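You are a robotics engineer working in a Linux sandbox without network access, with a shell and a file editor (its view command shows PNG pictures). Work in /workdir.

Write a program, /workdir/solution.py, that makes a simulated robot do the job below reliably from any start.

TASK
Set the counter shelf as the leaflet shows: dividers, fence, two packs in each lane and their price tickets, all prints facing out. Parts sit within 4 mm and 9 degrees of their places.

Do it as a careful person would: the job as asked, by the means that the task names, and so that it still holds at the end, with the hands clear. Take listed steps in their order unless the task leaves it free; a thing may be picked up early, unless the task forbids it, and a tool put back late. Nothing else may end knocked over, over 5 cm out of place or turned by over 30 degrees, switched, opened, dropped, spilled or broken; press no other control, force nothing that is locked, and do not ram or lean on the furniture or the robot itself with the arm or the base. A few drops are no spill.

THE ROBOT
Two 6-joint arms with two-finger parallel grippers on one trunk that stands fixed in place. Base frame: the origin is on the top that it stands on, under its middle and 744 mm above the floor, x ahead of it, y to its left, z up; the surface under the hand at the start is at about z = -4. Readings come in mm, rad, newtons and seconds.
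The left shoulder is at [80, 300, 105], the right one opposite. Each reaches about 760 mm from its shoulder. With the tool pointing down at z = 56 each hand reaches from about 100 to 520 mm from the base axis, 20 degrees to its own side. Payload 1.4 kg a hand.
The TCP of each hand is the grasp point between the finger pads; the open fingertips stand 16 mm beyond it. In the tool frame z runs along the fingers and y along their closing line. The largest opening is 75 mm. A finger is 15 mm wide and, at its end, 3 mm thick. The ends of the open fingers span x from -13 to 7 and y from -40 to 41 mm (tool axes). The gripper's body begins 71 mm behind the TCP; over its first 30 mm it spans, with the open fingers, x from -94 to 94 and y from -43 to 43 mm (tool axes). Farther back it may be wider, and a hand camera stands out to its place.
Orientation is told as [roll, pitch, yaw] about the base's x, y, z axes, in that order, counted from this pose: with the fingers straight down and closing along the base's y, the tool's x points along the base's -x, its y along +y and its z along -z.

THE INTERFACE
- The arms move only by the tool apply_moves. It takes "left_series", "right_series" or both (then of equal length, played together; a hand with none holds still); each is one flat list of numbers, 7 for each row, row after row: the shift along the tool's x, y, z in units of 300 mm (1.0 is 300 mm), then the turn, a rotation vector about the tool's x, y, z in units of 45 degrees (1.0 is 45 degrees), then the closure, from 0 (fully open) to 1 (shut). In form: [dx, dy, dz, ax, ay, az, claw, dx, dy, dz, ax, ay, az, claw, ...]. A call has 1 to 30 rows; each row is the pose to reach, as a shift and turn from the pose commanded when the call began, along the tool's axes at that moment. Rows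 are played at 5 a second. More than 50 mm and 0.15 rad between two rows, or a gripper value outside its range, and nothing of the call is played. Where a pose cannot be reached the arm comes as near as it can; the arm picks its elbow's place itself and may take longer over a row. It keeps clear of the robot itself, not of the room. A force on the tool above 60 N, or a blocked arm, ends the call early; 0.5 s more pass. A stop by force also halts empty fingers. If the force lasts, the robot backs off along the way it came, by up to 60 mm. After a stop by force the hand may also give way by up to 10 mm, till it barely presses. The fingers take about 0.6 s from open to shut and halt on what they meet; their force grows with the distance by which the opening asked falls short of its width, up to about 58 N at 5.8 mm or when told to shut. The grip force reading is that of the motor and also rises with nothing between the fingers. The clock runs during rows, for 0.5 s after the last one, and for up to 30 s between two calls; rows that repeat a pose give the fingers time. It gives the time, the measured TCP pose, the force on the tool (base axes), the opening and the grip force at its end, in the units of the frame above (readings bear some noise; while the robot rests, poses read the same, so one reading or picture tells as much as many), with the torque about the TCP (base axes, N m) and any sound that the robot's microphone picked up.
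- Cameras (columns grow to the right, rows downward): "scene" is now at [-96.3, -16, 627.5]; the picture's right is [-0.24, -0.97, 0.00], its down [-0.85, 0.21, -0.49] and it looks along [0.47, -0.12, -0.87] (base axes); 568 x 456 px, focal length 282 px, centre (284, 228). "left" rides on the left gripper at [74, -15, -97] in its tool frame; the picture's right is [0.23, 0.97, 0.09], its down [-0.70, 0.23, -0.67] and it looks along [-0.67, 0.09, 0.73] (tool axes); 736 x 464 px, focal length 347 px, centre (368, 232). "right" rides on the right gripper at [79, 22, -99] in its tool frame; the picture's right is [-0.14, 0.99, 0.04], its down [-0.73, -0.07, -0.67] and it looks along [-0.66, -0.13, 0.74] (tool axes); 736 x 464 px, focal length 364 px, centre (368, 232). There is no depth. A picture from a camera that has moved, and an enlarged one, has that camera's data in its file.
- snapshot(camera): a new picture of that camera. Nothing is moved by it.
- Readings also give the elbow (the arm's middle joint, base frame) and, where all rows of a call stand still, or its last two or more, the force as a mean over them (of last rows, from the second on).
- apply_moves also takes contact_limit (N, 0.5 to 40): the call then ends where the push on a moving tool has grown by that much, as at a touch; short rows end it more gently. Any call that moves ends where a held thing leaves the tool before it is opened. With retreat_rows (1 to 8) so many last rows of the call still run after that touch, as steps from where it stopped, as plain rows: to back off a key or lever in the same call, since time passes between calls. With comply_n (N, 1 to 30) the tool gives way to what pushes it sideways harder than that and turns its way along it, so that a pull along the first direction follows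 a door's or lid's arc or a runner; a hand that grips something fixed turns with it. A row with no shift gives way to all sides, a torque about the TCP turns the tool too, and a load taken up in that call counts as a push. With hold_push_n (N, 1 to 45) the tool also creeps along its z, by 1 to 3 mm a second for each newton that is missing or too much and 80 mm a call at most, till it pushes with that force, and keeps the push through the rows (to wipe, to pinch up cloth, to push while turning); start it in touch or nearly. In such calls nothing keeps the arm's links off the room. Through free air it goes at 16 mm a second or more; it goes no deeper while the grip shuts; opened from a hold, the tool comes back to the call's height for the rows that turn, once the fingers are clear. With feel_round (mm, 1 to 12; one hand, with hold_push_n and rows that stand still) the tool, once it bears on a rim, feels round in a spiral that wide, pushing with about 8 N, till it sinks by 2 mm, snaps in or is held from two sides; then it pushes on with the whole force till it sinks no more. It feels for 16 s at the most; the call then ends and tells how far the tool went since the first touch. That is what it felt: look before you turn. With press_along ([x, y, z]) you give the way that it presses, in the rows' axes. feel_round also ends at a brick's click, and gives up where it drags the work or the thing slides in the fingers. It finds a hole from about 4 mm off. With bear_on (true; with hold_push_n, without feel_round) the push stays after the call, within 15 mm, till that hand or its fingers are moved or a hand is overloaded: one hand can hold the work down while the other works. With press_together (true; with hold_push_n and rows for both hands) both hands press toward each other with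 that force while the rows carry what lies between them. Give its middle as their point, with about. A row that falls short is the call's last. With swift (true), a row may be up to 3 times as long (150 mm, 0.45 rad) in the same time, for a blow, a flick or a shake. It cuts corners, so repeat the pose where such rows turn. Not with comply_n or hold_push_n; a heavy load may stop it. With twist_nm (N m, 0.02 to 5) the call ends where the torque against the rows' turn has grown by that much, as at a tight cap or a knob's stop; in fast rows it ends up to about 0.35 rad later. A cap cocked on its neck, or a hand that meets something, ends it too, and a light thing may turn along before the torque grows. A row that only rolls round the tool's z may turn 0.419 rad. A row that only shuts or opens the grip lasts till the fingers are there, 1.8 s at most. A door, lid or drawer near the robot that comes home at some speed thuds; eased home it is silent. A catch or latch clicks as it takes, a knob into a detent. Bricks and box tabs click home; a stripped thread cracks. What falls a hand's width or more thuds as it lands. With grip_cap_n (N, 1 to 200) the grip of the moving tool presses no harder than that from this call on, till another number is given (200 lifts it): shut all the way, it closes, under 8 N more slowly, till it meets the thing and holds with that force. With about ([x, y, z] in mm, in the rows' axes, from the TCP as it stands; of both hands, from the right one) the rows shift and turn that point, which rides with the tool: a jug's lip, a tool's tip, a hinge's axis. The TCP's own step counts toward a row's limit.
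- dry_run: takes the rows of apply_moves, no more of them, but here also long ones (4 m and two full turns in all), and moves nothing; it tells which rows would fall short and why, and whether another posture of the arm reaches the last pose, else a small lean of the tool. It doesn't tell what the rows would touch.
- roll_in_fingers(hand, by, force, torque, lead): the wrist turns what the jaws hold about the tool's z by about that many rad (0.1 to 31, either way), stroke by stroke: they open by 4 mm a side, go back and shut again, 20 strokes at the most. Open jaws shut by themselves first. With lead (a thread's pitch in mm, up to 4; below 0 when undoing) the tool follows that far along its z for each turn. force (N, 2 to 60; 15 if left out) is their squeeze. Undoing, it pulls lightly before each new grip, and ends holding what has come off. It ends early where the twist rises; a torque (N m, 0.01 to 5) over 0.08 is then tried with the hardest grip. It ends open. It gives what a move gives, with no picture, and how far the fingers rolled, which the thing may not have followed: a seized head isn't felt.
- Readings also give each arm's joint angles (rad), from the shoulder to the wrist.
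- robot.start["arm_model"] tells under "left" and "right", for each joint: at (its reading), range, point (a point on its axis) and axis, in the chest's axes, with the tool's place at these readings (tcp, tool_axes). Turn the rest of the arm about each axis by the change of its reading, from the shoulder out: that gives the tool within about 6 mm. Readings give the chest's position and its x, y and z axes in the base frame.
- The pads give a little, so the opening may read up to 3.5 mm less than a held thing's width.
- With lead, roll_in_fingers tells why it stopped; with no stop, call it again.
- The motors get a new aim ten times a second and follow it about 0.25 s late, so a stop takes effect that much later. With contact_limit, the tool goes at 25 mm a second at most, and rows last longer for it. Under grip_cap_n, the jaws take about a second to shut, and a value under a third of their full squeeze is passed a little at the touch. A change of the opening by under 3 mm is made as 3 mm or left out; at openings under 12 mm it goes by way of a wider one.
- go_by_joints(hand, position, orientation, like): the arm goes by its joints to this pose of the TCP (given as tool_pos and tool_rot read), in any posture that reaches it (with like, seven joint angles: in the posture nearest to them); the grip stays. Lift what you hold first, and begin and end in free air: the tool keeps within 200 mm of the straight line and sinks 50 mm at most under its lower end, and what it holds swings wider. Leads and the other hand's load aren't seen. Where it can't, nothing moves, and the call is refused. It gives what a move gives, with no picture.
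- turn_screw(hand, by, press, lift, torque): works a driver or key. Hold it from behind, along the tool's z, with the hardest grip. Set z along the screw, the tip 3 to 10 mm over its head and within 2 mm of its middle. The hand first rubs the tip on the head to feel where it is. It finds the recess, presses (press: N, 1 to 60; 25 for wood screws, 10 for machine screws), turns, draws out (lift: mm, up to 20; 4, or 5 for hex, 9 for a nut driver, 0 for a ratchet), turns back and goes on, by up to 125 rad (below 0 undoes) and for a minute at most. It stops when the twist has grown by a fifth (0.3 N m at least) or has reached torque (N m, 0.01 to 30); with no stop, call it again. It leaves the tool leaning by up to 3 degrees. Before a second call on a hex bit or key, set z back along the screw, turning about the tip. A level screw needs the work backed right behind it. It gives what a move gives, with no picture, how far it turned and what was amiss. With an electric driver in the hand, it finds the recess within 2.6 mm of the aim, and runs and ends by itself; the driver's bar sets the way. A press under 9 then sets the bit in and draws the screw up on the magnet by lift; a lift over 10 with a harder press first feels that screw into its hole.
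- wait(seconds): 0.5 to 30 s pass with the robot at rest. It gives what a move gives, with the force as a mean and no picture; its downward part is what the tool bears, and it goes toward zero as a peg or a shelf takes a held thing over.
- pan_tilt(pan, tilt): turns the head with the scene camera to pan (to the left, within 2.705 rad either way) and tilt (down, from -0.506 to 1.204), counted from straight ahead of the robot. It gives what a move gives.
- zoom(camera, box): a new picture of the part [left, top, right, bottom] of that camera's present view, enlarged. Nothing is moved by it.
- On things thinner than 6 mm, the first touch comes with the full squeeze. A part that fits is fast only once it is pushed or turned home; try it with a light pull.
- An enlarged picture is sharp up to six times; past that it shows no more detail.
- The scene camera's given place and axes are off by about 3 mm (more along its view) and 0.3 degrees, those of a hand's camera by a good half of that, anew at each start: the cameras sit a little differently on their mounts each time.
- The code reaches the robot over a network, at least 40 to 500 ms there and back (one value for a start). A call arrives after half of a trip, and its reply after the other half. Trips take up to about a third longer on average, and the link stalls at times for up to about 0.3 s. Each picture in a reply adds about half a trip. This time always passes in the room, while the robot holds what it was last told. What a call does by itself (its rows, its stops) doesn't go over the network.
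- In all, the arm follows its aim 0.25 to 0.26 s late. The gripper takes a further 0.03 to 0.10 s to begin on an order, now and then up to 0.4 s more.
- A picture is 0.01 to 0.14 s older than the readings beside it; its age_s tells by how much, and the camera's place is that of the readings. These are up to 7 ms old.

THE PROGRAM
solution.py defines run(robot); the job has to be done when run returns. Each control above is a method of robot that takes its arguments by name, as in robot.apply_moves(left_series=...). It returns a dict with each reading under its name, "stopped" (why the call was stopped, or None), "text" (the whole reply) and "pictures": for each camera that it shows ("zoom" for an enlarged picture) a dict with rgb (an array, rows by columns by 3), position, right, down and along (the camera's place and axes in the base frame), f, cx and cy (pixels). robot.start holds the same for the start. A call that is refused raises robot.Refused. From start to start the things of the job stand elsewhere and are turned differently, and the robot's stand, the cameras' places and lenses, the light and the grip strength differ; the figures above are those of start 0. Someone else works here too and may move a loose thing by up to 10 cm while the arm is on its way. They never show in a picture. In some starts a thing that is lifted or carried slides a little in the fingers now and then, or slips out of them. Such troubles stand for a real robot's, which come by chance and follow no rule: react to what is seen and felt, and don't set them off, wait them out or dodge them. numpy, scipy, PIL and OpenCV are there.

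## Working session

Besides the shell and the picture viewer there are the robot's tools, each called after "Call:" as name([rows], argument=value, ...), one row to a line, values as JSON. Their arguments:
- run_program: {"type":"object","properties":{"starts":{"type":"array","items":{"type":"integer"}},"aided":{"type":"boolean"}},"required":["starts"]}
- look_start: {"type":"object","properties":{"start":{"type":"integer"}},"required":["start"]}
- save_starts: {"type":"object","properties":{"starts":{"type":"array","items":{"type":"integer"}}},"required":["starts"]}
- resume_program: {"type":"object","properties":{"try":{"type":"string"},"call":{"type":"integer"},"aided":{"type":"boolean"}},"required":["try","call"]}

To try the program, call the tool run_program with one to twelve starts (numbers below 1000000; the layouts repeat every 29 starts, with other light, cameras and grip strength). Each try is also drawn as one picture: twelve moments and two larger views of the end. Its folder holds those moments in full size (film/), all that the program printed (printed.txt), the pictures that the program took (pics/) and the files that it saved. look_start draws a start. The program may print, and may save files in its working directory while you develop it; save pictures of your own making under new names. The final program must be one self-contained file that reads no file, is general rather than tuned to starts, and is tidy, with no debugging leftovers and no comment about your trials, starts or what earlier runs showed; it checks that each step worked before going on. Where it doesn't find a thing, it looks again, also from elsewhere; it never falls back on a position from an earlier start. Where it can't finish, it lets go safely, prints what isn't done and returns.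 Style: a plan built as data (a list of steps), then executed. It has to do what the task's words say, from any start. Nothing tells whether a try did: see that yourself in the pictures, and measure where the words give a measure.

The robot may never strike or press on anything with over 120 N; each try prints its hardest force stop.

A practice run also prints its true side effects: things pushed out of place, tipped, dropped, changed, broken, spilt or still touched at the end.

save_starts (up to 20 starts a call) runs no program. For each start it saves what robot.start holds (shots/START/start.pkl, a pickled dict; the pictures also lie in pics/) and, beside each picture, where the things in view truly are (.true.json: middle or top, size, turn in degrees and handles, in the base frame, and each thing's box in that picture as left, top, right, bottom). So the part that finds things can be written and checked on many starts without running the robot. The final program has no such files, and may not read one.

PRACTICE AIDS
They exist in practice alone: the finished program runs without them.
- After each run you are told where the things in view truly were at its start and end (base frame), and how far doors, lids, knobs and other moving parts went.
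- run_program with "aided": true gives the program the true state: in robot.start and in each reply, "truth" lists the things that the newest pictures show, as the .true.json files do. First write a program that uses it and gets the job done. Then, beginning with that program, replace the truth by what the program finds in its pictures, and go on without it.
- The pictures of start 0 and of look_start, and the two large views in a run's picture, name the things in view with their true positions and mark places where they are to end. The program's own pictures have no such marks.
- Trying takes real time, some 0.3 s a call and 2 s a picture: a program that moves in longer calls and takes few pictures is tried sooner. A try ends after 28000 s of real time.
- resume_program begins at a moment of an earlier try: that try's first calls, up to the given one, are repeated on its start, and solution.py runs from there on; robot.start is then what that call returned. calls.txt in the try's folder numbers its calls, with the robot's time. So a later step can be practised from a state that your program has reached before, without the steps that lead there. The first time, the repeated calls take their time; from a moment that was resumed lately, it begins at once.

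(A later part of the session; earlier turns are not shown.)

```bash
cd /workdir && cat src/70_rig.py src/75_work.py
```

```text
# ---------------------------------------------------------------------------
# Driving the robot
# ---------------------------------------------------------------------------

# How far friction lets each joint trail its aim. Shaking the aim by this much brings the joint onto it.
FRICTION = np.array([4, 16, -13, 11, 12, 10]) / 1000


class Setback(Exception):
    """Something went otherwise than planned; the job takes stock and tries again."""


class Rig:
    """The robot's controls, in terms of postures and views."""

    def __init__(self, robot):
        self.robot, self.pictures = robot, robot.start["pictures"]
        self.arms = [Arm(hand, inverse(forward(hand, self.posture_in(robot.start, hand)))
                         @ camera_pose(self.pictures[hand])) for hand in HANDS]
        self.read(robot.start)
        self.aim = {arm: arm.q for arm in self.arms}
        self.trim = {arm: np.zeros(6) for arm in self.arms}
        self.closure = dict.fromkeys(self.arms, 0.0)

    @staticmethod
    def posture_in(reply, hand):
        j, side = reply[f"{hand}_joint angles"], 1 if hand == "left" else -1
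        return np.array([-side * j[0], j[1], j[3], j[4], side * (j[5] - math.pi / 2), side * j[6]])

    def read(self, reply):
        for arm in self.arms:
            arm.q, arm.opening = self.posture_in(reply, arm.hand), reply[f"{arm.hand}_gripper_width"]
        return reply

    def wake(self):
        """Raise each arm a little by its joints, so that its aim is known exactly."""
        for arm in self.arms:
            aim = arm.q - (0, 0.12, 0, 0, 0, 0)
            tool = forward(arm.hand, aim)
            angles = Rotation.from_matrix(tool[:3, :3] @ TOOL_DOWN).as_euler("xyz")
            with suppress(self.robot.Refused):
                self.read(self.robot.go_by_joints(hand=arm.hand, position=tool[:3, 3].tolist(),
                                                  orientation=angles.tolist()))
                self.aim[arm] = aim

    def play(self, arm, postures, **options):
        for first in range(0, len(postures), 30):
            some, rows = postures[first:first + 30], []
            for q in some:
                step = inverse(forward(arm.hand, self.aim[arm])) @ forward(arm.hand, q)
                rows += [*step[:3, 3] / 300, *vector_of(step[:3, :3]) * 4 / math.pi, self.closure[arm]]
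            try:
                reply = self.read(self.robot.apply_moves(**{f"{arm.hand}_series": list(map(float, rows))}, **options))
            except self.robot.Refused as refusal:
                raise Setback(f"a move was refused: {refusal}") from refusal
            self.aim[arm] = arm.q if reply["stopped"] else some[-1]
            if reply["stopped"]:
                raise Setback(f"the {arm.hand} arm stopped: {reply['stopped']}")

    def travel(self, arm, corners):
        corners = [self.aim[arm], *corners[1:]]
        self.play(arm, [q for a, b in zip(corners, corners[1:]) for q in steps_between(arm.hand, a, b)])

    def glide(self, arm, postures):
        """Go slowly through these postures, shaking off the joints' friction, and come to rest on the last."""
        strengths = np.r_[np.ones(len(postures)), np.linspace(1.2, 0.3, 8), 0]
        path = np.array([*postures, *[postures[-1]] * 9]) + self.trim[arm]
        path += np.outer(strengths * (-1.0) ** np.arange(len(path)), FRICTION)
        self.play(arm, path.clip(Q_LOW, Q_HIGH))

    def settle(self, arm, postures):
        """Glide through free air, and learn from how far off the arm came to rest."""
        self.glide(arm, postures)
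        self.trim[arm] = (self.trim[arm] + 0.5 * (postures[-1] - arm.q)).clip(-0.015, 0.015)

    def open_to(self, arm, opening, force=200):
        self.closure[arm] = 1 - min(opening / FULL_OPENING, 1.0)
        self.play(arm, [self.aim[arm]] * 3, grip_cap_n=force)

    def body(self):
        """The robot as it stands now."""
        return POLE + joined(stand_body(arm.hand) + arm_body(arm.hand, arm.q + arm.bend(arm.q, arm.errors)).grown(5)
                             + gripper_body(arm.opening, arm.mount[:3, 3]).placed(arm.tool(arm.q)).grown(2)
                             for arm in self.arms)

    def hand_view(self, arm):
        picture = self.robot.snapshot(camera=arm.hand)["pictures"][arm.hand]
        fingers = gripper_body(arm.opening)[:2 * len(FINGER)].placed(arm.tool(arm.q)).grown(1.5)
        return View(picture, arm.camera(arm.q), fingers + POLE + joined(
            stand_body(each.hand) + arm_body(each.hand, each.q)[:3] for each in self.arms))

    def zoom(self, corner, share):
        size = np.array(self.pictures["scene"]["rgb"].shape[1::-1])
        box = np.r_[corner * size, (corner + share) * size]
        return self.robot.zoom(camera="scene", box=box.tolist())["pictures"]["zoom"]

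    def close_view(self, body):
        """The scene camera's view, enlarged round these boxes."""
        whole = View(self.pictures["scene"])
        places = whole.pixels(body.corners().reshape(-1, 3)) / whole.size
        share = np.clip(np.ptp(places, axis=0).max(), 1 / 6, 1)
        corner = ((places.min(axis=0) + places.max(axis=0) - share) / 2).clip(0, 1 - share)
        return View(self.zoom(corner, share), blockers=self.body())

    def scene_views(self):
        """The scene camera's whole view: pieced together from enlarged pictures, and plain."""
        tiles = [[self.zoom(np.array([column, row]) / 4, 0.25) for column in range(4)] for row in range(4)]
        pieced = {**tiles[0][0], "rgb": np.vstack([np.hstack([tile["rgb"] for tile in row]) for row in tiles])}
        plain = self.robot.snapshot(camera="scene")["pictures"]["scene"]
        return View(pieced, blockers=self.body()), View(plain, blockers=self.body())


# ---------------------------------------------------------------------------
# Looking round, taking and placing
# ---------------------------------------------------------------------------

GRIP_FORCE = {"pack": 14, "divider": 35, "fence": 45, "ticket": 30}


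class Worker:
    def __init__(self, robot):
        self.rig, self.world = Rig(robot), World()
        self.random = np.random.default_rng(0)
        self.unseen = np.ones(GRID[::10, ::10].shape[:2])
        self.move = self.held = None  # the move in hand, and its part's pose in the tool's frame

    # Going about

    def go(self, arm, goal, margin=24.0):
        """Take one arm to a posture; the other one is parked first."""
        for other in self.rig.arms:
            if other is not arm and goal is not PARKED and way_length([other.q, PARKED]) > 40:
                self.go(other, PARKED)
        load = Boxes() if self.held is None else self.move.part.body(self.held)
        route = Room(self.world, arm).route(arm.q, goal, arm.opening, load, margin)
        if route is None:
            raise Setback(f"the {arm.hand} arm finds no free way")
        self.rig.travel(arm, route)

    def line(self, arm, goal, pivot, step):
        """Postures on the straight way of the tool to a pose. Out of reach, it leans about the pivot (tool frame)."""
        start, postures = arm.tool(arm.q), []
        distance, angle = gap(start, goal)
        for share in np.linspace(0, 1, 2 + int(max(distance, 150 * angle) / step))[1:]:
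            tool = between(start @ pose(pivot), goal @ pose(pivot), share)
            postures.append(arm.reach_leaning(tool @ pose(-pivot), tool[:3, 3], 0.4, 0.015))
        if any(q is None for q in postures):
            raise Setback(f"the {arm.hand} arm can't reach")
        return postures

    # Looking

    def survey(self):
        """Find whatever is missing: with the scene camera, and then with the hands' cameras."""
        world = self.world
        for arm in self.rig.arms:
            self.go(arm, PARKED)
        for aside in (PARKED, STRETCHED):
            if aside is PARKED or world.missing or not world.lanes:
                for arm in self.rig.arms:
                    self.rig.travel(arm, [arm.q, aside])
                view, overview = self.rig.scene_views()
                world.take_in_fixtures(world.balance(view), overview)
                if world.lanes and world.shelf.at is not None:
                    self.take_in(view, 0.1)
        for arm in self.rig.arms:
            self.rig.travel(arm, [arm.q, PARKED])
        if world.shelf.at is None or not world.lanes:
            raise Setback("the shelf or its leaflet is not to be seen")
        for _ in range(6):
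            if world.missing:
                self.search()

    def take_in(self, view, left):
        self.world.take_in_parts(view)
        points = level(TABLE + 40, 10)
        self.unseen[view.sees(points.reshape(-1, 3), bodies(self.world.known)).reshape(self.unseen.shape)] *= left

    def search(self):
        """Look with a hand's camera where a missing part is likeliest to be."""
        world, points = self.world, level(TABLE + 40, 10)
        weights = self.unseen * np.exp(-(np.linalg.norm(points - world.shelf.at[:3, 3], axis=-1) / 330) ** 2)
        if any(part.kind != "pack" for part in world.missing):
            weights *= 1 + 30 * world.racks[::10, ::10]
        weights[shadow(bodies((world.shelf, world.leaflet)) + world.walls, TABLE)[::10, ::10] | (points[..., 0] < -60)] = 0
        points, weights = points[weights > 0.02 * weights.max()], weights[weights > 0.02 * weights.max()]
        blockers = bodies(world.known)

        def merit(view, *_):
            return weights @ (view.sees(points, blockers, 30) & (np.linalg.norm(points - view.eye, axis=1) < 420))

        self.take_in(self.look_from_best(self.rig.arms, merit), 0.05)

    def lookouts(self, arm, merit):
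        """Postures with the hand well above everything, the best first, each with its merit."""
        out = []
        for q in self.random.uniform((-2, -0.6, 0.9, 0.7, -0.5, -1.9), (2, 0.7, 1.9, 1.45, 0.5, 1.9), (1200, 6)):
            tool = arm.tool(q)
            if 180 < tool[2, 3] < 280 and tool[2, 2] < -0.6:
                out.append((merit(View(self.rig.pictures[arm.hand], arm.camera(q), POLE), arm, q), q))
        room, margin = Room(self.world, arm), 35 if arm.sightings else 59
        return ((value, q) for value, q in sorted(out, key=lambda each: -each[0])
                if np.all(room.gaps([q], arm.opening) >= (0, margin, margin - 3, 40, 10)))

    def look_from_best(self, arms, merit):
        _, q, arm = max(((*next(self.lookouts(arm, merit), (-1, PARKED)), arm) for arm in arms), key=lambda each: each[0])
        self.calibrate(arm)
        self.go(arm, q)
        return self.look(arm)

    def calibrate(self, arm):
        """Let an arm learn where it truly is, by looking at the known things from varied postures."""
        rows = self.world.scenery().rows[::12, :3]

        def merit(view, *_):
            return np.sum(view.shows(rows, 50) / np.linalg.norm(rows - view.eye, axis=1).clip(330) ** 2)

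        for _ in range(10):
            if arm.sightings >= 5:
                return
            good = [q for _, q in itertools.islice(self.lookouts(arm, merit), 1 + 10 * arm.sightings)] or [READY]
            self.go(arm, max(good, key=lambda q: np.linalg.norm(arm.doubt(q)[:3])), 30 if arm.sightings else 50)
            self.look(arm)
        raise Setback(f"the {arm.hand} arm can't tell where it is")

    def look(self, arm):
        """The hand's view, set right by the known things in it."""
        view = self.rig.hand_view(arm)
        load = Boxes() if self.held is None else self.move.part.body(arm.tool(arm.q) @ self.held).grown(3)
        arm.locate(view, arm.q, self.world.scenery(), load)
        return self.world.balance(view)

    def look_at_shelf(self, arm):
        """The hand's view, set right by the shelf alone."""
        view, shelf = self.look(arm), self.world.shelf
        load = Boxes() if self.held is None else self.move.part.body(arm.tool(arm.q) @ self.held)
        fit = Fit([view], shelf.shape, shelf.at, shelf.scale, freedom((1.5,) * 3, (0.004,) * 3),
                  arm.tool(arm.q)[:3, 3], (load + bodies(self.world.parts)).grown(1.5)).refine((3, 2, 2))
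        if fit.support < 0.4:
            raise Setback("the hand's camera doesn't find the shelf")
        view.move_to(shelf.at @ inverse(fit.at) @ view.at)
        arm.slack = shelf.at @ inverse(fit.at) @ arm.slack
        return view

    def watch_shelf(self):
        """Follow the shelf with the scene camera; returns the view, and how far the shelf has moved."""
        world, shelf, before = self.world, self.world.shelf, self.world.shelf.at
        view = self.rig.close_view(shelf.body().grown(10))
        fit = Fit([view], shelf.shape, shelf.at, shelf.scale, freedom((2, 2, 0), (0, 0, 0.01)),
                  blockers=bodies(world.parts).grown(1.5)).search(500, 2)
        if fit.seen > 100 and fit.support < 0.55:
            view = world.balance(self.rig.close_view(shelf.body().grown(90)))
            fit = find_shelf(view, shelf, (shelf.scale,)) or fit
        if fit.seen > 100 and fit.support >= 0.55:
            world.move_shelf(fit.at)
        distance, angle = gap(before, shelf.at)
        return view, distance + 140 * angle

    def refit(self, part, views, spread):
        """Correct a resting part's pose by these views. Returns whether they show it there."""
        blockers = bodies(self.world.known, [part])
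        fit = Fit(views, part.shape, part.at, part.scale, freedom((spread, spread, 0.8), (0.004, 0.004, spread / 2 / part.half[0])),
                  blockers=blockers).search(800, 3)
        if fit.support < 0.45 or paint(views[0], part, fit.at, blockers, 6)[0] < 0.5:
            return False
        part.at = fit.at
        return True

    def check_facing(self, part):
        """Make sure which side of a plate is its front, by a look at its face."""
        blockers = bodies(self.world.known, [part])

        def merit(view, *_):
            eye, top = apply(inverse(part.at), view.eye), apply(part.at, SIGNS[1::2] * part.half * (1, 1, 0.3))
            return view.sees(top, blockers, 40).all() * abs(eye[1]) / (eye @ eye)

        for _ in range(3):
            if part.kind == "ticket" and part.front < 0.7:
                view = self.look_from_best(self.rig.arms, merit)
                self.world.note_facing(view, [each for each in self.world.loose_plates
                                              if each.kind == part.kind and self.refit(each, [view], 2.5)])

    # Handling

    def take(self, move):
        arm, part, grip, world = move.arm, move.part, move.grip, self.world
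        postures, room = move.source.postures(arm, grip, 0.0), Room(world, arm, [part])
        space = room.gaps(postures[:2], grip.width + LEAST_PLAY)[:, 1].min() + LEAST_PLAY / 2
        self.go(arm, postures[1])
        self.rig.open_to(arm, grip.width + np.clip(space, LEAST_PLAY, MOST_PLAY))
        for attempt in range(4):
            view, planned = self.look(arm), part.at
            if not self.refit(part, [view], 1.5 if attempt else 3.5):
                part.at = None
                raise Setback(f"the {part} is not where it was")
            world.note_facing(view, [part])
            if gap(planned, part.at)[1] > 1:
                raise Setback(f"the {part} faces the other way")
            off = inverse(arm.tool(arm.q)) @ part.at @ grip.tool
            if attempt == 3 or np.all(np.abs(off[:3, 3]) < (2.5, 1.2, 2)):
                break
            self.rig.settle(arm, (self.line(arm, shifted(part.at @ grip.tool, UP * (grip.depth + 6)), FINGERTIP, 5) if not attempt else
                                  self.line(arm, part.at @ grip.tool, FINGERTIP, 3)))
            if not attempt:
                self.rig.glide(arm, self.line(arm, part.at @ grip.tool, FINGERTIP, 3))
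        held = inverse(arm.tool(arm.q)) @ part.at
        self.rig.open_to(arm, 0, GRIP_FORCE[part.kind])
        if not -4.5 < arm.opening - grip.width < 3:
            raise Setback(f"the fingers missed the {part}")
        planned = inverse(grip.tool)
        swing = vector_of(held[:3, :3] @ planned[:3, :3].T)[1]
        self.move, self.held = move, pose(held[:3, 3] * (1, 0, 1), rot_y(swing) @ planned[:3, :3])
        tool, part.at, part.seat = arm.tool(arm.q), None, None
        self.rig.glide(arm, self.line(arm, shifted(tool, move.source.entry), self.foot, 3))
        self.rig.play(arm, self.line(arm, shifted(tool, move.source.hover), self.foot, 8))

    @property
    def foot(self):
        """The middle of the held part's underside, in the tool's frame."""
        return apply(self.held, -UP * self.move.part.half[2])

    def check_hold(self, views, spread):
        """Measure how the part lies in the fingers."""
        arm, part = self.move.arm, self.move.part
        tool = arm.tool(arm.q)
        loose = freedom((spread, 0.7, spread), (0.004, spread / 50, 0.004), axes=tool[:3, :3])
        fit = Fit(views, part.shape, tool @ self.held, part.scale, loose, tool[:3, 3], bodies(self.world.known))
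        fit.refine((4, 3, 3, 2))
        if fit.support < 0.45:
            raise Setback(f"the {part} is not seen in the fingers")
        self.held = inverse(tool) @ fit.at

    def leave(self, seat):
        """Set the held part down: on its seat in the shelf, or without one at the move's target."""
        move, world = self.move, self.world
        arm, part, site = move.arm, move.part, move.target

        def goal(shift):
            return shifted((site.at if seat is None else world.shelf.at @ seat) @ inverse(self.held), shift)

        def measure(spread):
            views = [self.look(arm)] if seat is None else [self.watch_shelf()[0], self.look_at_shelf(arm)]
            self.check_hold(views[-1:], spread)

        def miss(shift):
            ends = apply(self.held, SIGNS[::2] * part.half)
            return np.abs(apply(goal(shift), ends) - apply(arm.tool(arm.q), ends)).max(axis=0)

        self.go(arm, site.postures(arm, move.grip, 0.0)[3])
        measure(1.5)
        for _ in range(4):
            self.rig.settle(arm, self.line(arm, goal(site.entry), self.foot, 4))
            measure(0.5)
            if miss(site.entry)[:2].max() < 0.8:
                break
        self.rig.glide(arm, self.line(arm, goal(0 * UP), self.foot, 2.5))
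        measure(0.5)
        miss(0 * UP)
        tool = arm.tool(arm.q)
        part.at, self.held = tool @ self.held, None
        self.rig.open_to(arm, move.grip.width + LEAST_PLAY)
        self.rig.glide(arm, self.line(arm, shifted(tool, UP * (move.grip.depth + 20)), FINGERTIP, 3))
        self.refit(part, [self.look(arm) if seat is None else self.look_at_shelf(arm)], 1.0)
        if seat is not None:
            part.seat = inverse(world.shelf.at) @ part.at
```

```bash
cd /workdir && cat src/24_body.py src/50_arm.py src/60_plan.py src/80_job.py
```

```text
# ---------------------------------------------------------------------------
# The robot's own body
# ---------------------------------------------------------------------------

FULL_OPENING = 75.0
# Slices of a finger from its tip on: range in z, back edge in x, thickness.
FINGER = (((9, 16), -10, 3), ((2, 9), -16, 4), ((-6, 2), -23, 5), ((-14, -6), -30, 6.5), ((-22, -14), -37, 10),
          ((-30, -22), -43, 14), ((-39, -30), -50, 18), ((-50, -39), -72, 23), ((-64, -50), -94, 24))
POLE = (boxes([(-46, 70), (-58, 58), (-20, 15)])
        + boxes([(-17, 17), (-17, 17), (0, 560)]).placed(pose((12, 0, 0), rot_y(-0.233))))


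def gripper_body(opening, camera=None):
    """The gripper in the tool's frame; with the camera's place, also the camera on its stalk."""
    half = opening / 2
    spans = [[(back, 7), (side * half, side * (half + thick)), z] for z, back, thick in FINGER for side in (-1, 1)]
    spans += [[(-94, 8), (-43, 43), (-90, -70)], [(-94, 8), (-half - 24, half + 24), (-76, -64)],
              [(-75, -13), (-31, 31), (-200, -88)]]
    if camera is not None:
        spans += [[(c - 17, c + 17) for c in camera + (8, 0, -8)],
                  [(-13, camera[0]), (min(0, camera[1]) - 7, max(0, camera[1]) + 7), (camera[2] - 18, camera[2])]]
    return boxes(*spans)


def stand_body(hand):
    return boxes([(-40, 40), (-102, 102), (-125, -88)]).placed(pose(ARM_BASE[hand]))


# The boxes of the links, each in the frame of the joint that carries it.
LINKS = boxes([(-42, 42), (-42, 42), (-88, -35)], [(-30, 55), (-45, 45), (-45, 35)],
              [(-30, 30), (-30, 30), (30, 230)], [(-36, 36), (-42, 42), (228, 300)],
              [(-90, 0), (-42, 42), (-25, 90)], [(-88, -32), (-28, 28), (90, 215)], [(-93, -27), (-40, 40), (212, 278)],
              [(-122, -30), (-33, 33), (30, 107)])
LINK_JOINTS = [0, 0, 1, 1, 2, 2, 2, 3]


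def arm_body(hand, postures):
    """The links of an arm, without the gripper, in each of these postures."""
    frames = []
    for q in np.reshape(postures, (-1, 6)):
        joints, plane = chain(hand, q)[0], rot_z(q[0])
        frames.append([pose(joints[k], plane @ rot_y(q[1:k + 1].sum())) for k in range(4)])
    frames = np.array(frames)[:, LINK_JOINTS]
    return Boxes((frames[..., :3, :3] @ LINKS.centres[..., None])[..., 0] + frames[..., :3, 3],
                 frames[..., :3, :3], np.tile(LINKS.halves, (len(frames), 1)))


# ---------------------------------------------------------------------------
# An arm, and where it truly is
# ---------------------------------------------------------------------------

# Expected errors: joint zeros (6), sag of shoulder and elbow (2), place (3), lean (2) and
# scale of the stand, place (3) and turn (3) of the camera on its bracket.
ERROR_SPREAD = np.repeat([0.03, 0.006, 7.0, 0.003, 0.008, 1.3, 0.003], [6, 2, 3, 2, 1, 3, 3])


class Arm:
    """Maps between postures as read and tool poses in the world, and learns that map from its camera."""

    def __init__(self, hand, mount):
        self.hand, self.mount, self.base = hand, mount, ARM_BASE[hand]
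        self.errors, self.spread = np.zeros(len(ERROR_SPREAD)), np.diag(ERROR_SPREAD)
        self.slack = np.eye(4)
        self.sightings = 0
        self.q = self.opening = None

    @staticmethod
    def bend(q, errors):
        upper, fore = math.sin(q[1]), math.sin(q[1] + q[2] - FOREARM_BEND)
        return errors[:6] + (0, errors[6] * (upper + 0.7 * fore), errors[7] * fore, 0, 0, 0)

    def tool(self, q, errors=None):
        errors = self.errors if errors is None else errors
        tool, lean = forward(self.hand, q + self.bend(q, errors)), rot_of((*errors[11:13], 0))
        position = self.base + errors[8:11] + (1 + errors[13]) * lean @ (tool[:3, 3] - self.base)
        return self.slack @ pose(position, lean @ tool[:3, :3])

    def camera(self, q, errors=None):
        errors = self.errors if errors is None else errors
        return self.tool(q, errors) @ self.mount @ pose(errors[14:17], rot_of(errors[17:20]))

    def reach(self, tool, margin=0.0):
        """The posture that brings the tool to this pose, or None."""
        tool, lean = inverse(self.slack) @ tool, rot_of((*self.errors[11:13], 0))
        position = self.base + lean.T @ (tool[:3, 3] - self.base - self.errors[8:11]) / (1 + self.errors[13])
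        bent = posture(self.hand, pose(position, lean.T @ tool[:3, :3]), -0.2)
        if bent is None:
            return None
        q = bent - self.bend(bent - self.errors[:6], self.errors)
        return q if min((q - Q_LOW).min(), (Q_HIGH - q).min()) >= margin else None

    def reach_leaning(self, tool, pivot, most, margin=0.03):
        """As reach, but the tool may lean outward about the pivot, by as little as will do."""
        across = unit(np.cross(tool[:3, 3] - self.base, UP))
        for lean in np.arange(0, most + 1e-6, 0.025):
            q = self.reach(pose(pivot, rot_of(lean * across)) @ pose(-pivot) @ tool, margin)
            if q is not None:
                return q
        return None

    def doubt(self, q):
        """How the world may seem shifted and turned about the TCP, for each column of the spread."""
        camera, tcp = self.camera(q), self.tool(q)[:3, 3]
        moves = [camera @ inverse(self.camera(q, self.errors + 0.01 * column)) for column in self.spread.T]
        return np.array([[*(apply(move, tcp) - tcp), *vector_of(move[:3, :3]), 0] for move in moves]).T / 0.01

    def locate(self, view, q, scenery, blockers=Boxes()):
        """Fit the known scenery to the hand's view and learn from it. Returns whether it fitted."""
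        self.slack = np.eye(4)
        view.move_to(self.camera(q))
        loose = np.hstack([self.doubt(q), freedom((1.3,) * 3, (0.003,) * 3)])
        ways, sizes, mixes = np.linalg.svd(loose, full_matrices=False)
        fit = Fit([view], scenery, np.eye(4), 1.0, (ways * sizes)[:, :6], self.tool(q)[:3, 3], blockers)
        fit.search(5000 if self.sightings < 4 else 800)
        if fit.support < 0.45 or fit.seen < 80:
            return False
        count = len(self.errors)
        self.errors = self.errors + self.spread @ (fit.mix @ mixes[:6])[:count]
        left = np.linalg.inv(np.eye(count + 6) + loose.T @ fit.information @ loose)
        self.spread = self.spread @ np.linalg.cholesky(left[:count, :count])
        view.move_to(inverse(fit.at) @ view.at)
        self.slack = view.at @ inverse(self.camera(q))
        self.sightings += 1
        return True


# ---------------------------------------------------------------------------
# Choosing grips and routes
# ---------------------------------------------------------------------------

PARKED = np.array([0, -0.6, 1.5, -0.2, 0, 0])
STRETCHED = np.array([0, 0.2, 0.8, -0.2, 0, 0])
READY = np.array([0, -0.45, 1.5, 1.2, 0, 0])
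# About how far the hand moves for one radian of each joint.
LEVERS = np.array([400.0, 400.0, 320.0, 240.0, 180.0, 120.0])
FINGERTIP = np.array([0.0, 0.0, 15.0])
# How deep the fingertips go down a part's faces, and how far off its middle.
GRIP_DEPTHS = {"pack": (22, 16), "divider": (20, 15), "fence": (16,), "ticket": (15, 12)}
GRIP_OFFSETS = {"pack": (0, 9), "divider": (0, 14, 28), "fence": (15, 34), "ticket": (0, 10)}
# How much wider than the part the open fingers stand, at the least and at the most.
LEAST_PLAY, MOST_PLAY = 7.0, 18.0
# How high over its seat a part is clear of what guides it there.
ENTRY_HEIGHT = {"pack": 50.0, "divider": 32.0, "fence": 17.0, "ticket": 14.0}


@dataclass(eq=False)
class Grip:
    tool: np.ndarray  # the tool's pose in the part's frame
    width: float
    depth: float
    cost: float


def grips_on(part):
    half, out = part.half, []
    for closing, flip, tilt, offset, depth in itertools.product(
            (0, 1) if part.kind == "pack" else (1,), (-1, 1), np.radians((0, -12, 12, -24, 24, -36, 36, -46, 46)),
            {side * offset for offset in GRIP_OFFSETS[part.kind] for side in (-1, 1)}, GRIP_DEPTHS[part.kind]):
        y, along = flip * np.eye(3)[closing], np.eye(3)[1 - closing]
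        z = along * math.sin(tilt) - UP * math.cos(tilt)
        tip = along * (offset + 7 * math.sin(tilt)) + UP * (half[2] - depth)
        out.append(Grip(pose(tip - FINGERTIP[2] * z, np.column_stack([np.cross(y, z), y, z])), 2 * half[closing], depth,
                        1.5 * tilt ** 2 + abs(offset) / 30 + (GRIP_DEPTHS[part.kind][0] - depth) / 8))
    return out


class Site:
    """A pose in which a part rests, with the shifts to its entry and to where it hovers clear of its neighbours."""

    def __init__(self, world, part, at, in_shelf=False):
        self.at, self.in_shelf = at, in_shelf
        self.foot = np.array([*at[:2, 3], part.body(at).corners()[..., 2].min()])
        self.entry = UP * (ENTRY_HEIGHT[part.kind] if in_shelf else 17.0) * part.scale
        ways = np.array([(aside * math.cos(turn), aside * math.sin(turn), up) for up in (8, 22, 40)
                         for aside in (0, 12, 24) for turn in np.arange(8) * math.pi / 4 + yaw_of(at)])
        others = bodies(world.known, [part]) + world.clutter + POLE.grown(8) + joined(map(stand_body, HANDS))
        start, half, end = (part.body([shifted(at, self.entry + share * way) for way in ways]).clearance(others, 18)
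                            for share in (0, 0.5, 1))
        merit = end + 3 * np.minimum(half - start, 0) - 0.12 * ways[:, 2] - 0.25 * np.hypot(*ways[:, :2].T)
        self.hover = self.entry + ways[merit.argmax()]

    def postures(self, arm, grip, margin):
        """The postures at rest, with the fingers clear of the part, at the entry and hovering; or None."""
        tool, out = self.at @ grip.tool, []
        for shift, pivot in ((0 * UP, self.foot), (UP * (grip.depth + 20), apply(tool, FINGERTIP)),
                             (self.entry, self.foot), (self.hover, self.foot)):
            out.append(arm.reach_leaning(shifted(tool, shift), pivot + shift, shift[2] / 260, margin))
            if out[-1] is None:
                return None
        return np.array(out)


def way_length(postures):
    return float(np.linalg.norm(np.diff(postures, axis=0) * LEVERS, axis=1).sum())


class Room:
    """The room that one arm has among the things, the walls and the rest of the robot."""

    def __init__(self, world, arm, but=()):
        self.arm, other = arm, HANDS[arm.hand == "left"]
        self.things = bodies(world.known, but)
        self.fixed = self.things + world.clutter + world.walls + boxes([(-150, 1000), (-1500, 1500), (-60, TABLE)])
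        self.robot = POLE.grown(13) + stand_body(other) + arm_body(other, PARKED)

    def gaps(self, postures, opening, load=Boxes()):
        """For each posture, by how much the load, the fingers, the hand, the links and the robot itself are clear."""
        arm, count = self.arm, len(postures)
        gripper, fingers = gripper_body(opening, arm.mount[:3, 3]), 2 * len(FINGER)
        near = (gripper + load).placed([arm.tool(q) for q in postures]).clearance(self.fixed, 60).reshape(count, -1)
        links = arm_body(arm.hand, [q + arm.bend(q, arm.errors) for q in postures]).placed(pose(arm.errors[8:11]))
        links = links.clearance(self.fixed + self.robot, 70).reshape(count, -1)
        own = []
        for q, row in zip(postures, near):
            joints, _, tool = chain(arm.hand, q)
            rest = stand_body(arm.hand) + arm_body(arm.hand, q)[:4] + self.robot
            body, camera, held = np.split((gripper + load).placed(tool).clearance(rest, 40), [len(gripper) - 2, len(gripper)])
            row[len(gripper):] = np.minimum(row[len(gripper):], held + 5)
            own.append(min(body.min() - 16, camera.min() - 4, (joints[4] - arm.base) @ rot_z(q[0])[:, 0] - 45))
        return np.column_stack([near[:, len(gripper):].min(axis=1, initial=60), near[:, :fingers].min(axis=1),
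                                near[:, fingers:len(gripper)].min(axis=1) - 3, links[:, 2:].min(axis=1) - 15, own])

    def site_cost(self, part, grip, site):
        """How awkward it is to have the part at this site in this grip; infinite if it can't be done."""
        postures = site.postures(self.arm, grip, 0.05)
        if postures is None:
            return math.inf
        gaps = self.gaps(postures, grip.width + LEAST_PLAY, part.body(inverse(grip.tool)))
        gaps[:3, 0] = 60
        least = gaps.min(axis=0)
        if least.min() < 0:
            return math.inf
        outline = apply(site.at, part.shape.rows[::12, :3] * part.scale) + site.entry
        hidden = self.things.hide(self.arm.camera(postures[2])[:3, 3], outline).any(axis=1).mean()
        to_limits = np.minimum(postures[0] - Q_LOW, Q_HIGH - postures[0])
        tight = np.concatenate([1 - least / (10, 5, 14, 40, 20), 1 - to_limits / 0.25]).clip(0)
        stretch = np.linalg.norm(site.at[:2, 3] - self.arm.base[:2]) - 330
        return float(2 * tight @ tight + 2 * hidden + (stretch / 250) ** 2)

    def exits(self, q):
        """The posture itself, and postures in which the tool has risen from there."""
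        tool = self.arm.tool(q)
        shifts = [tool[:3, :3] @ aside * (1, 1, 0) + UP * up for up in (45, 110)
                  for aside in ((0, 0, 0), (40, 0, 0), (-40, 0, 0), (0, 40, 0), (0, -40, 0))]
        risen = [self.arm.reach_leaning(shifted(tool, shift), tool[:3, 3] + shift, 0.6) for shift in shifts]
        swung = [q - by * np.array(joints) for by in (0.25, 0.5) for joints in ((0, 1, 0, 0, 0, 0), (0, 0, 1.4, 0, 0, 0))]
        return [q, *(each for each in risen + swung if each is not None and np.all(each > Q_LOW + 0.05))]

    def route(self, start, goal, opening, load=Boxes(), margin=24.0):
        """Postures that lead from start to goal clear of everything, or None. Near its ends the way may be narrow."""
        margins = (margin,) * 4 + (6,)
        ends = self.gaps([start, goal], opening, load)

        @cache
        def clear(a, b, share):
            path = np.linspace(a, b, 2 + int(way_length([a, b]) / 25))
            for some in (path[first::4] for first in (2, 0, 1, 3) if first < len(path)):
                wanted = np.minimum(*(gaps + 0.06 * (np.abs(some - end) @ LEVERS)[:, None]
                                      for gaps, end in zip(ends, (start, goal)))).clip(max=margins)
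                if np.any(self.gaps(some, opening, load) < wanted - (1 - share) * np.maximum(wanted, 6)):
                    return False
            return True

        ways = []
        for a, b in itertools.product(self.exits(start), self.exits(goal)):
            ways += [[start, a, *(np.r_[end[0], via[1:5], end[5]] for via in vias for end in (a, b)), b, goal]
                     for vias in ((), (READY,), (PARKED,))]
        for share, way in itertools.product((0.85, 0.45), sorted(ways, key=way_length)):
            legs = [(tuple(a), tuple(b)) for a, b in zip(way, way[1:])]
            if all(clear(*leg, share) for leg in (legs[0], legs[-1], *legs[1:-1])):
                return way
        return None


@dataclass(eq=False)
class Move:
    """A part to be taken in a grip at one site and left at another."""
    arm: Arm
    part: Thing
    grip: Grip
    source: Site
    target: Site
    cost: float

    def has_routes(self, world):
        take, put = (site.postures(self.arm, self.grip, 0.05) for site in (self.source, self.target))
        load = self.part.body(inverse(self.grip.tool))
        return (Room(world, self.arm, [self.part]).route(take[3], put[3], self.grip.width, load) is not None
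                and Room(world, self.arm).route(self.arm.q, take[1], self.grip.width + LEAST_PLAY) is not None)


def best_of_each_sort(options):
    """Of (cost, room, grip, site), the cheapest for each arm, site and rough turn of the tool."""
    sorts = {}
    for option in sorted(options, key=lambda each: each[0]):
        cost, room, grip, site = option
        if cost < math.inf:
            sorts.setdefault((room, site, *np.sign(grip.tool[:3, 1:3].round(2)).ravel()), option)
    return list(sorts.values())


def relay_moves(world, part, takes, puts):
    """Moves to a free spot of the table, from where a hand can take the part as its place needs it."""
    takes, puts, guesses = best_of_each_sort(takes), best_of_each_sort(puts), []

    def rough(option, at):
        cost, room, grip, _ = option
        q = room.arm.reach(at @ grip.tool, 0.2)
        stretch = np.linalg.norm(at[:2, 3] - room.arm.base[:2]) - 330
        return math.inf if q is None else cost + grip.cost + (stretch / 250) ** 2 + 0.1 * q[5] ** 2

    for at, space in world.free_poses(part) if takes and puts else ():
        pair = [min(((rough(option, at), option) for option in options), key=lambda each: each[0])
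                for options in (takes, puts)]
        guesses.append((pair[0][0] + pair[1][0] + 12 / space, at, pair[0][1], pair[1][1]))
    moves = []
    for guess, at, take, put in sorted(guesses, key=lambda each: each[0])[:60]:
        if guess < math.inf and len(moves) < 8:
            site = Site(world, part, at)
            cost = guess + sum(room.site_cost(part, grip, site) for _, room, grip, _ in (take, put))
            if cost < math.inf:
                moves.append(Move(take[1].arm, part, take[2], take[3], site, cost + (1.5 if part.kind == "pack" else 5)))
    return moves


def choose_move(world, arms, parts, seat):
    """The best move that brings one of these parts to its seat in the shelf, or to a spot on the way there."""
    moves, options = [], []
    for part in parts:
        source, grips = Site(world, part, part.at, world.in_shelf(part)), grips_on(part)
        targets = [Site(world, part, world.shelf.at @ seat @ turn, True)
                   for turn in (np.eye(4), HALF_TURN)[:1 + (part.kind == "divider")]]
        rooms = [Room(world, arm, [part]) for arm in arms]
        takes, *puts = ([(room.site_cost(part, grip, site), room, grip, site) for room in rooms for grip in grips]
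                        for site in (source, *targets))
        moves += [Move(room.arm, part, grip, source, target, take[0] + cost + grip.cost)
                  for each in puts for take, (cost, room, grip, target) in zip(takes, each) if take[0] + cost < math.inf]
        options.append((part, takes, sum(puts, [])))

    def best(moves):
        return next((move for move in sorted(moves, key=lambda each: each.cost)[:6] if move.has_routes(world)), None)

    direct = best(moves)
    if direct and direct.cost < 3.5:
        return direct
    relay = best([move for option in options for move in relay_moves(world, *option)])
    return min(filter(None, (direct, relay)), key=lambda each: each.cost, default=None)


# ---------------------------------------------------------------------------
# The plan
# ---------------------------------------------------------------------------

@dataclass(eq=False)
class Step:
    """One part to be put at (x, y) of the shelf, turned by yaw."""
    kind: str
    colour: str
    x: float
    y: float
    yaw: float = 0.0
    part: Thing = None

    def seat(self, part):
        """The part's pose in the shelf's frame."""
        return pose(np.array([self.x, self.y, SHELF_FLOOR]) * part.scale + UP * part.half[2], rot_z(self.yaw))


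def build_plan(lanes):
    """The leaflet's steps. In each row the low packs go first, so that the fingers find room beside the others."""
    lane_x = {colour: (lane - 1.5) * LANE_PITCH for lane, colour in enumerate(lanes)}
    plan = [Step("divider", None, x, DIVIDER_Y, math.pi / 2) for x in (-LANE_PITCH, 0, LANE_PITCH)]
    plan += [Step("fence", None, 0, FENCE_Y)]
    plan += [Step("pack", colour, lane_x[colour], y) for y in (BACK_ROW_Y, FRONT_ROW_Y)
             for colour in sorted(lanes, key=PACK_HEIGHT.get)]
    return plan + [Step("ticket", colour, lane_x[colour], TICKET_Y) for colour in lanes]


def carry_out(worker, step):
    world = worker.world
    for _ in range(6):
        try:
            parts = [part for part in world.parts if (part.kind, part.colour) == (step.kind, step.colour) and part.seat is None]
            if any(part.at is None for part in parts):
                worker.survey()
            parts = [part for part in parts if part.at is not None]
            worker.check_facing(parts[0])
            worker.watch_shelf()
            move = choose_move(world, worker.rig.arms, parts, step.seat(parts[0]))
            if move is None:
                return False
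            if move.arm.sightings < 5:
                worker.calibrate(move.arm)
                continue
            seat = inverse(world.shelf.at) @ move.target.at if move.target.in_shelf else None
            worker.take(move)
            worker.leave(seat)
            if seat is not None:
                return True
        except Setback as setback:
            print(setback)
            if worker.held is not None:
                raise


def run(robot):
    worker = Worker(robot)
    worker.rig.wake()
    for arm in worker.rig.arms:
        q = worker.rig.aim[arm]
        worker.rig.travel(arm, [q, np.array([q[0], q[1] - 0.4, 1.25, 1.3, 0, q[5]]), PARKED])
    worker.survey()
    for step in build_plan(worker.world.lanes):
        carry_out(worker, step)
```

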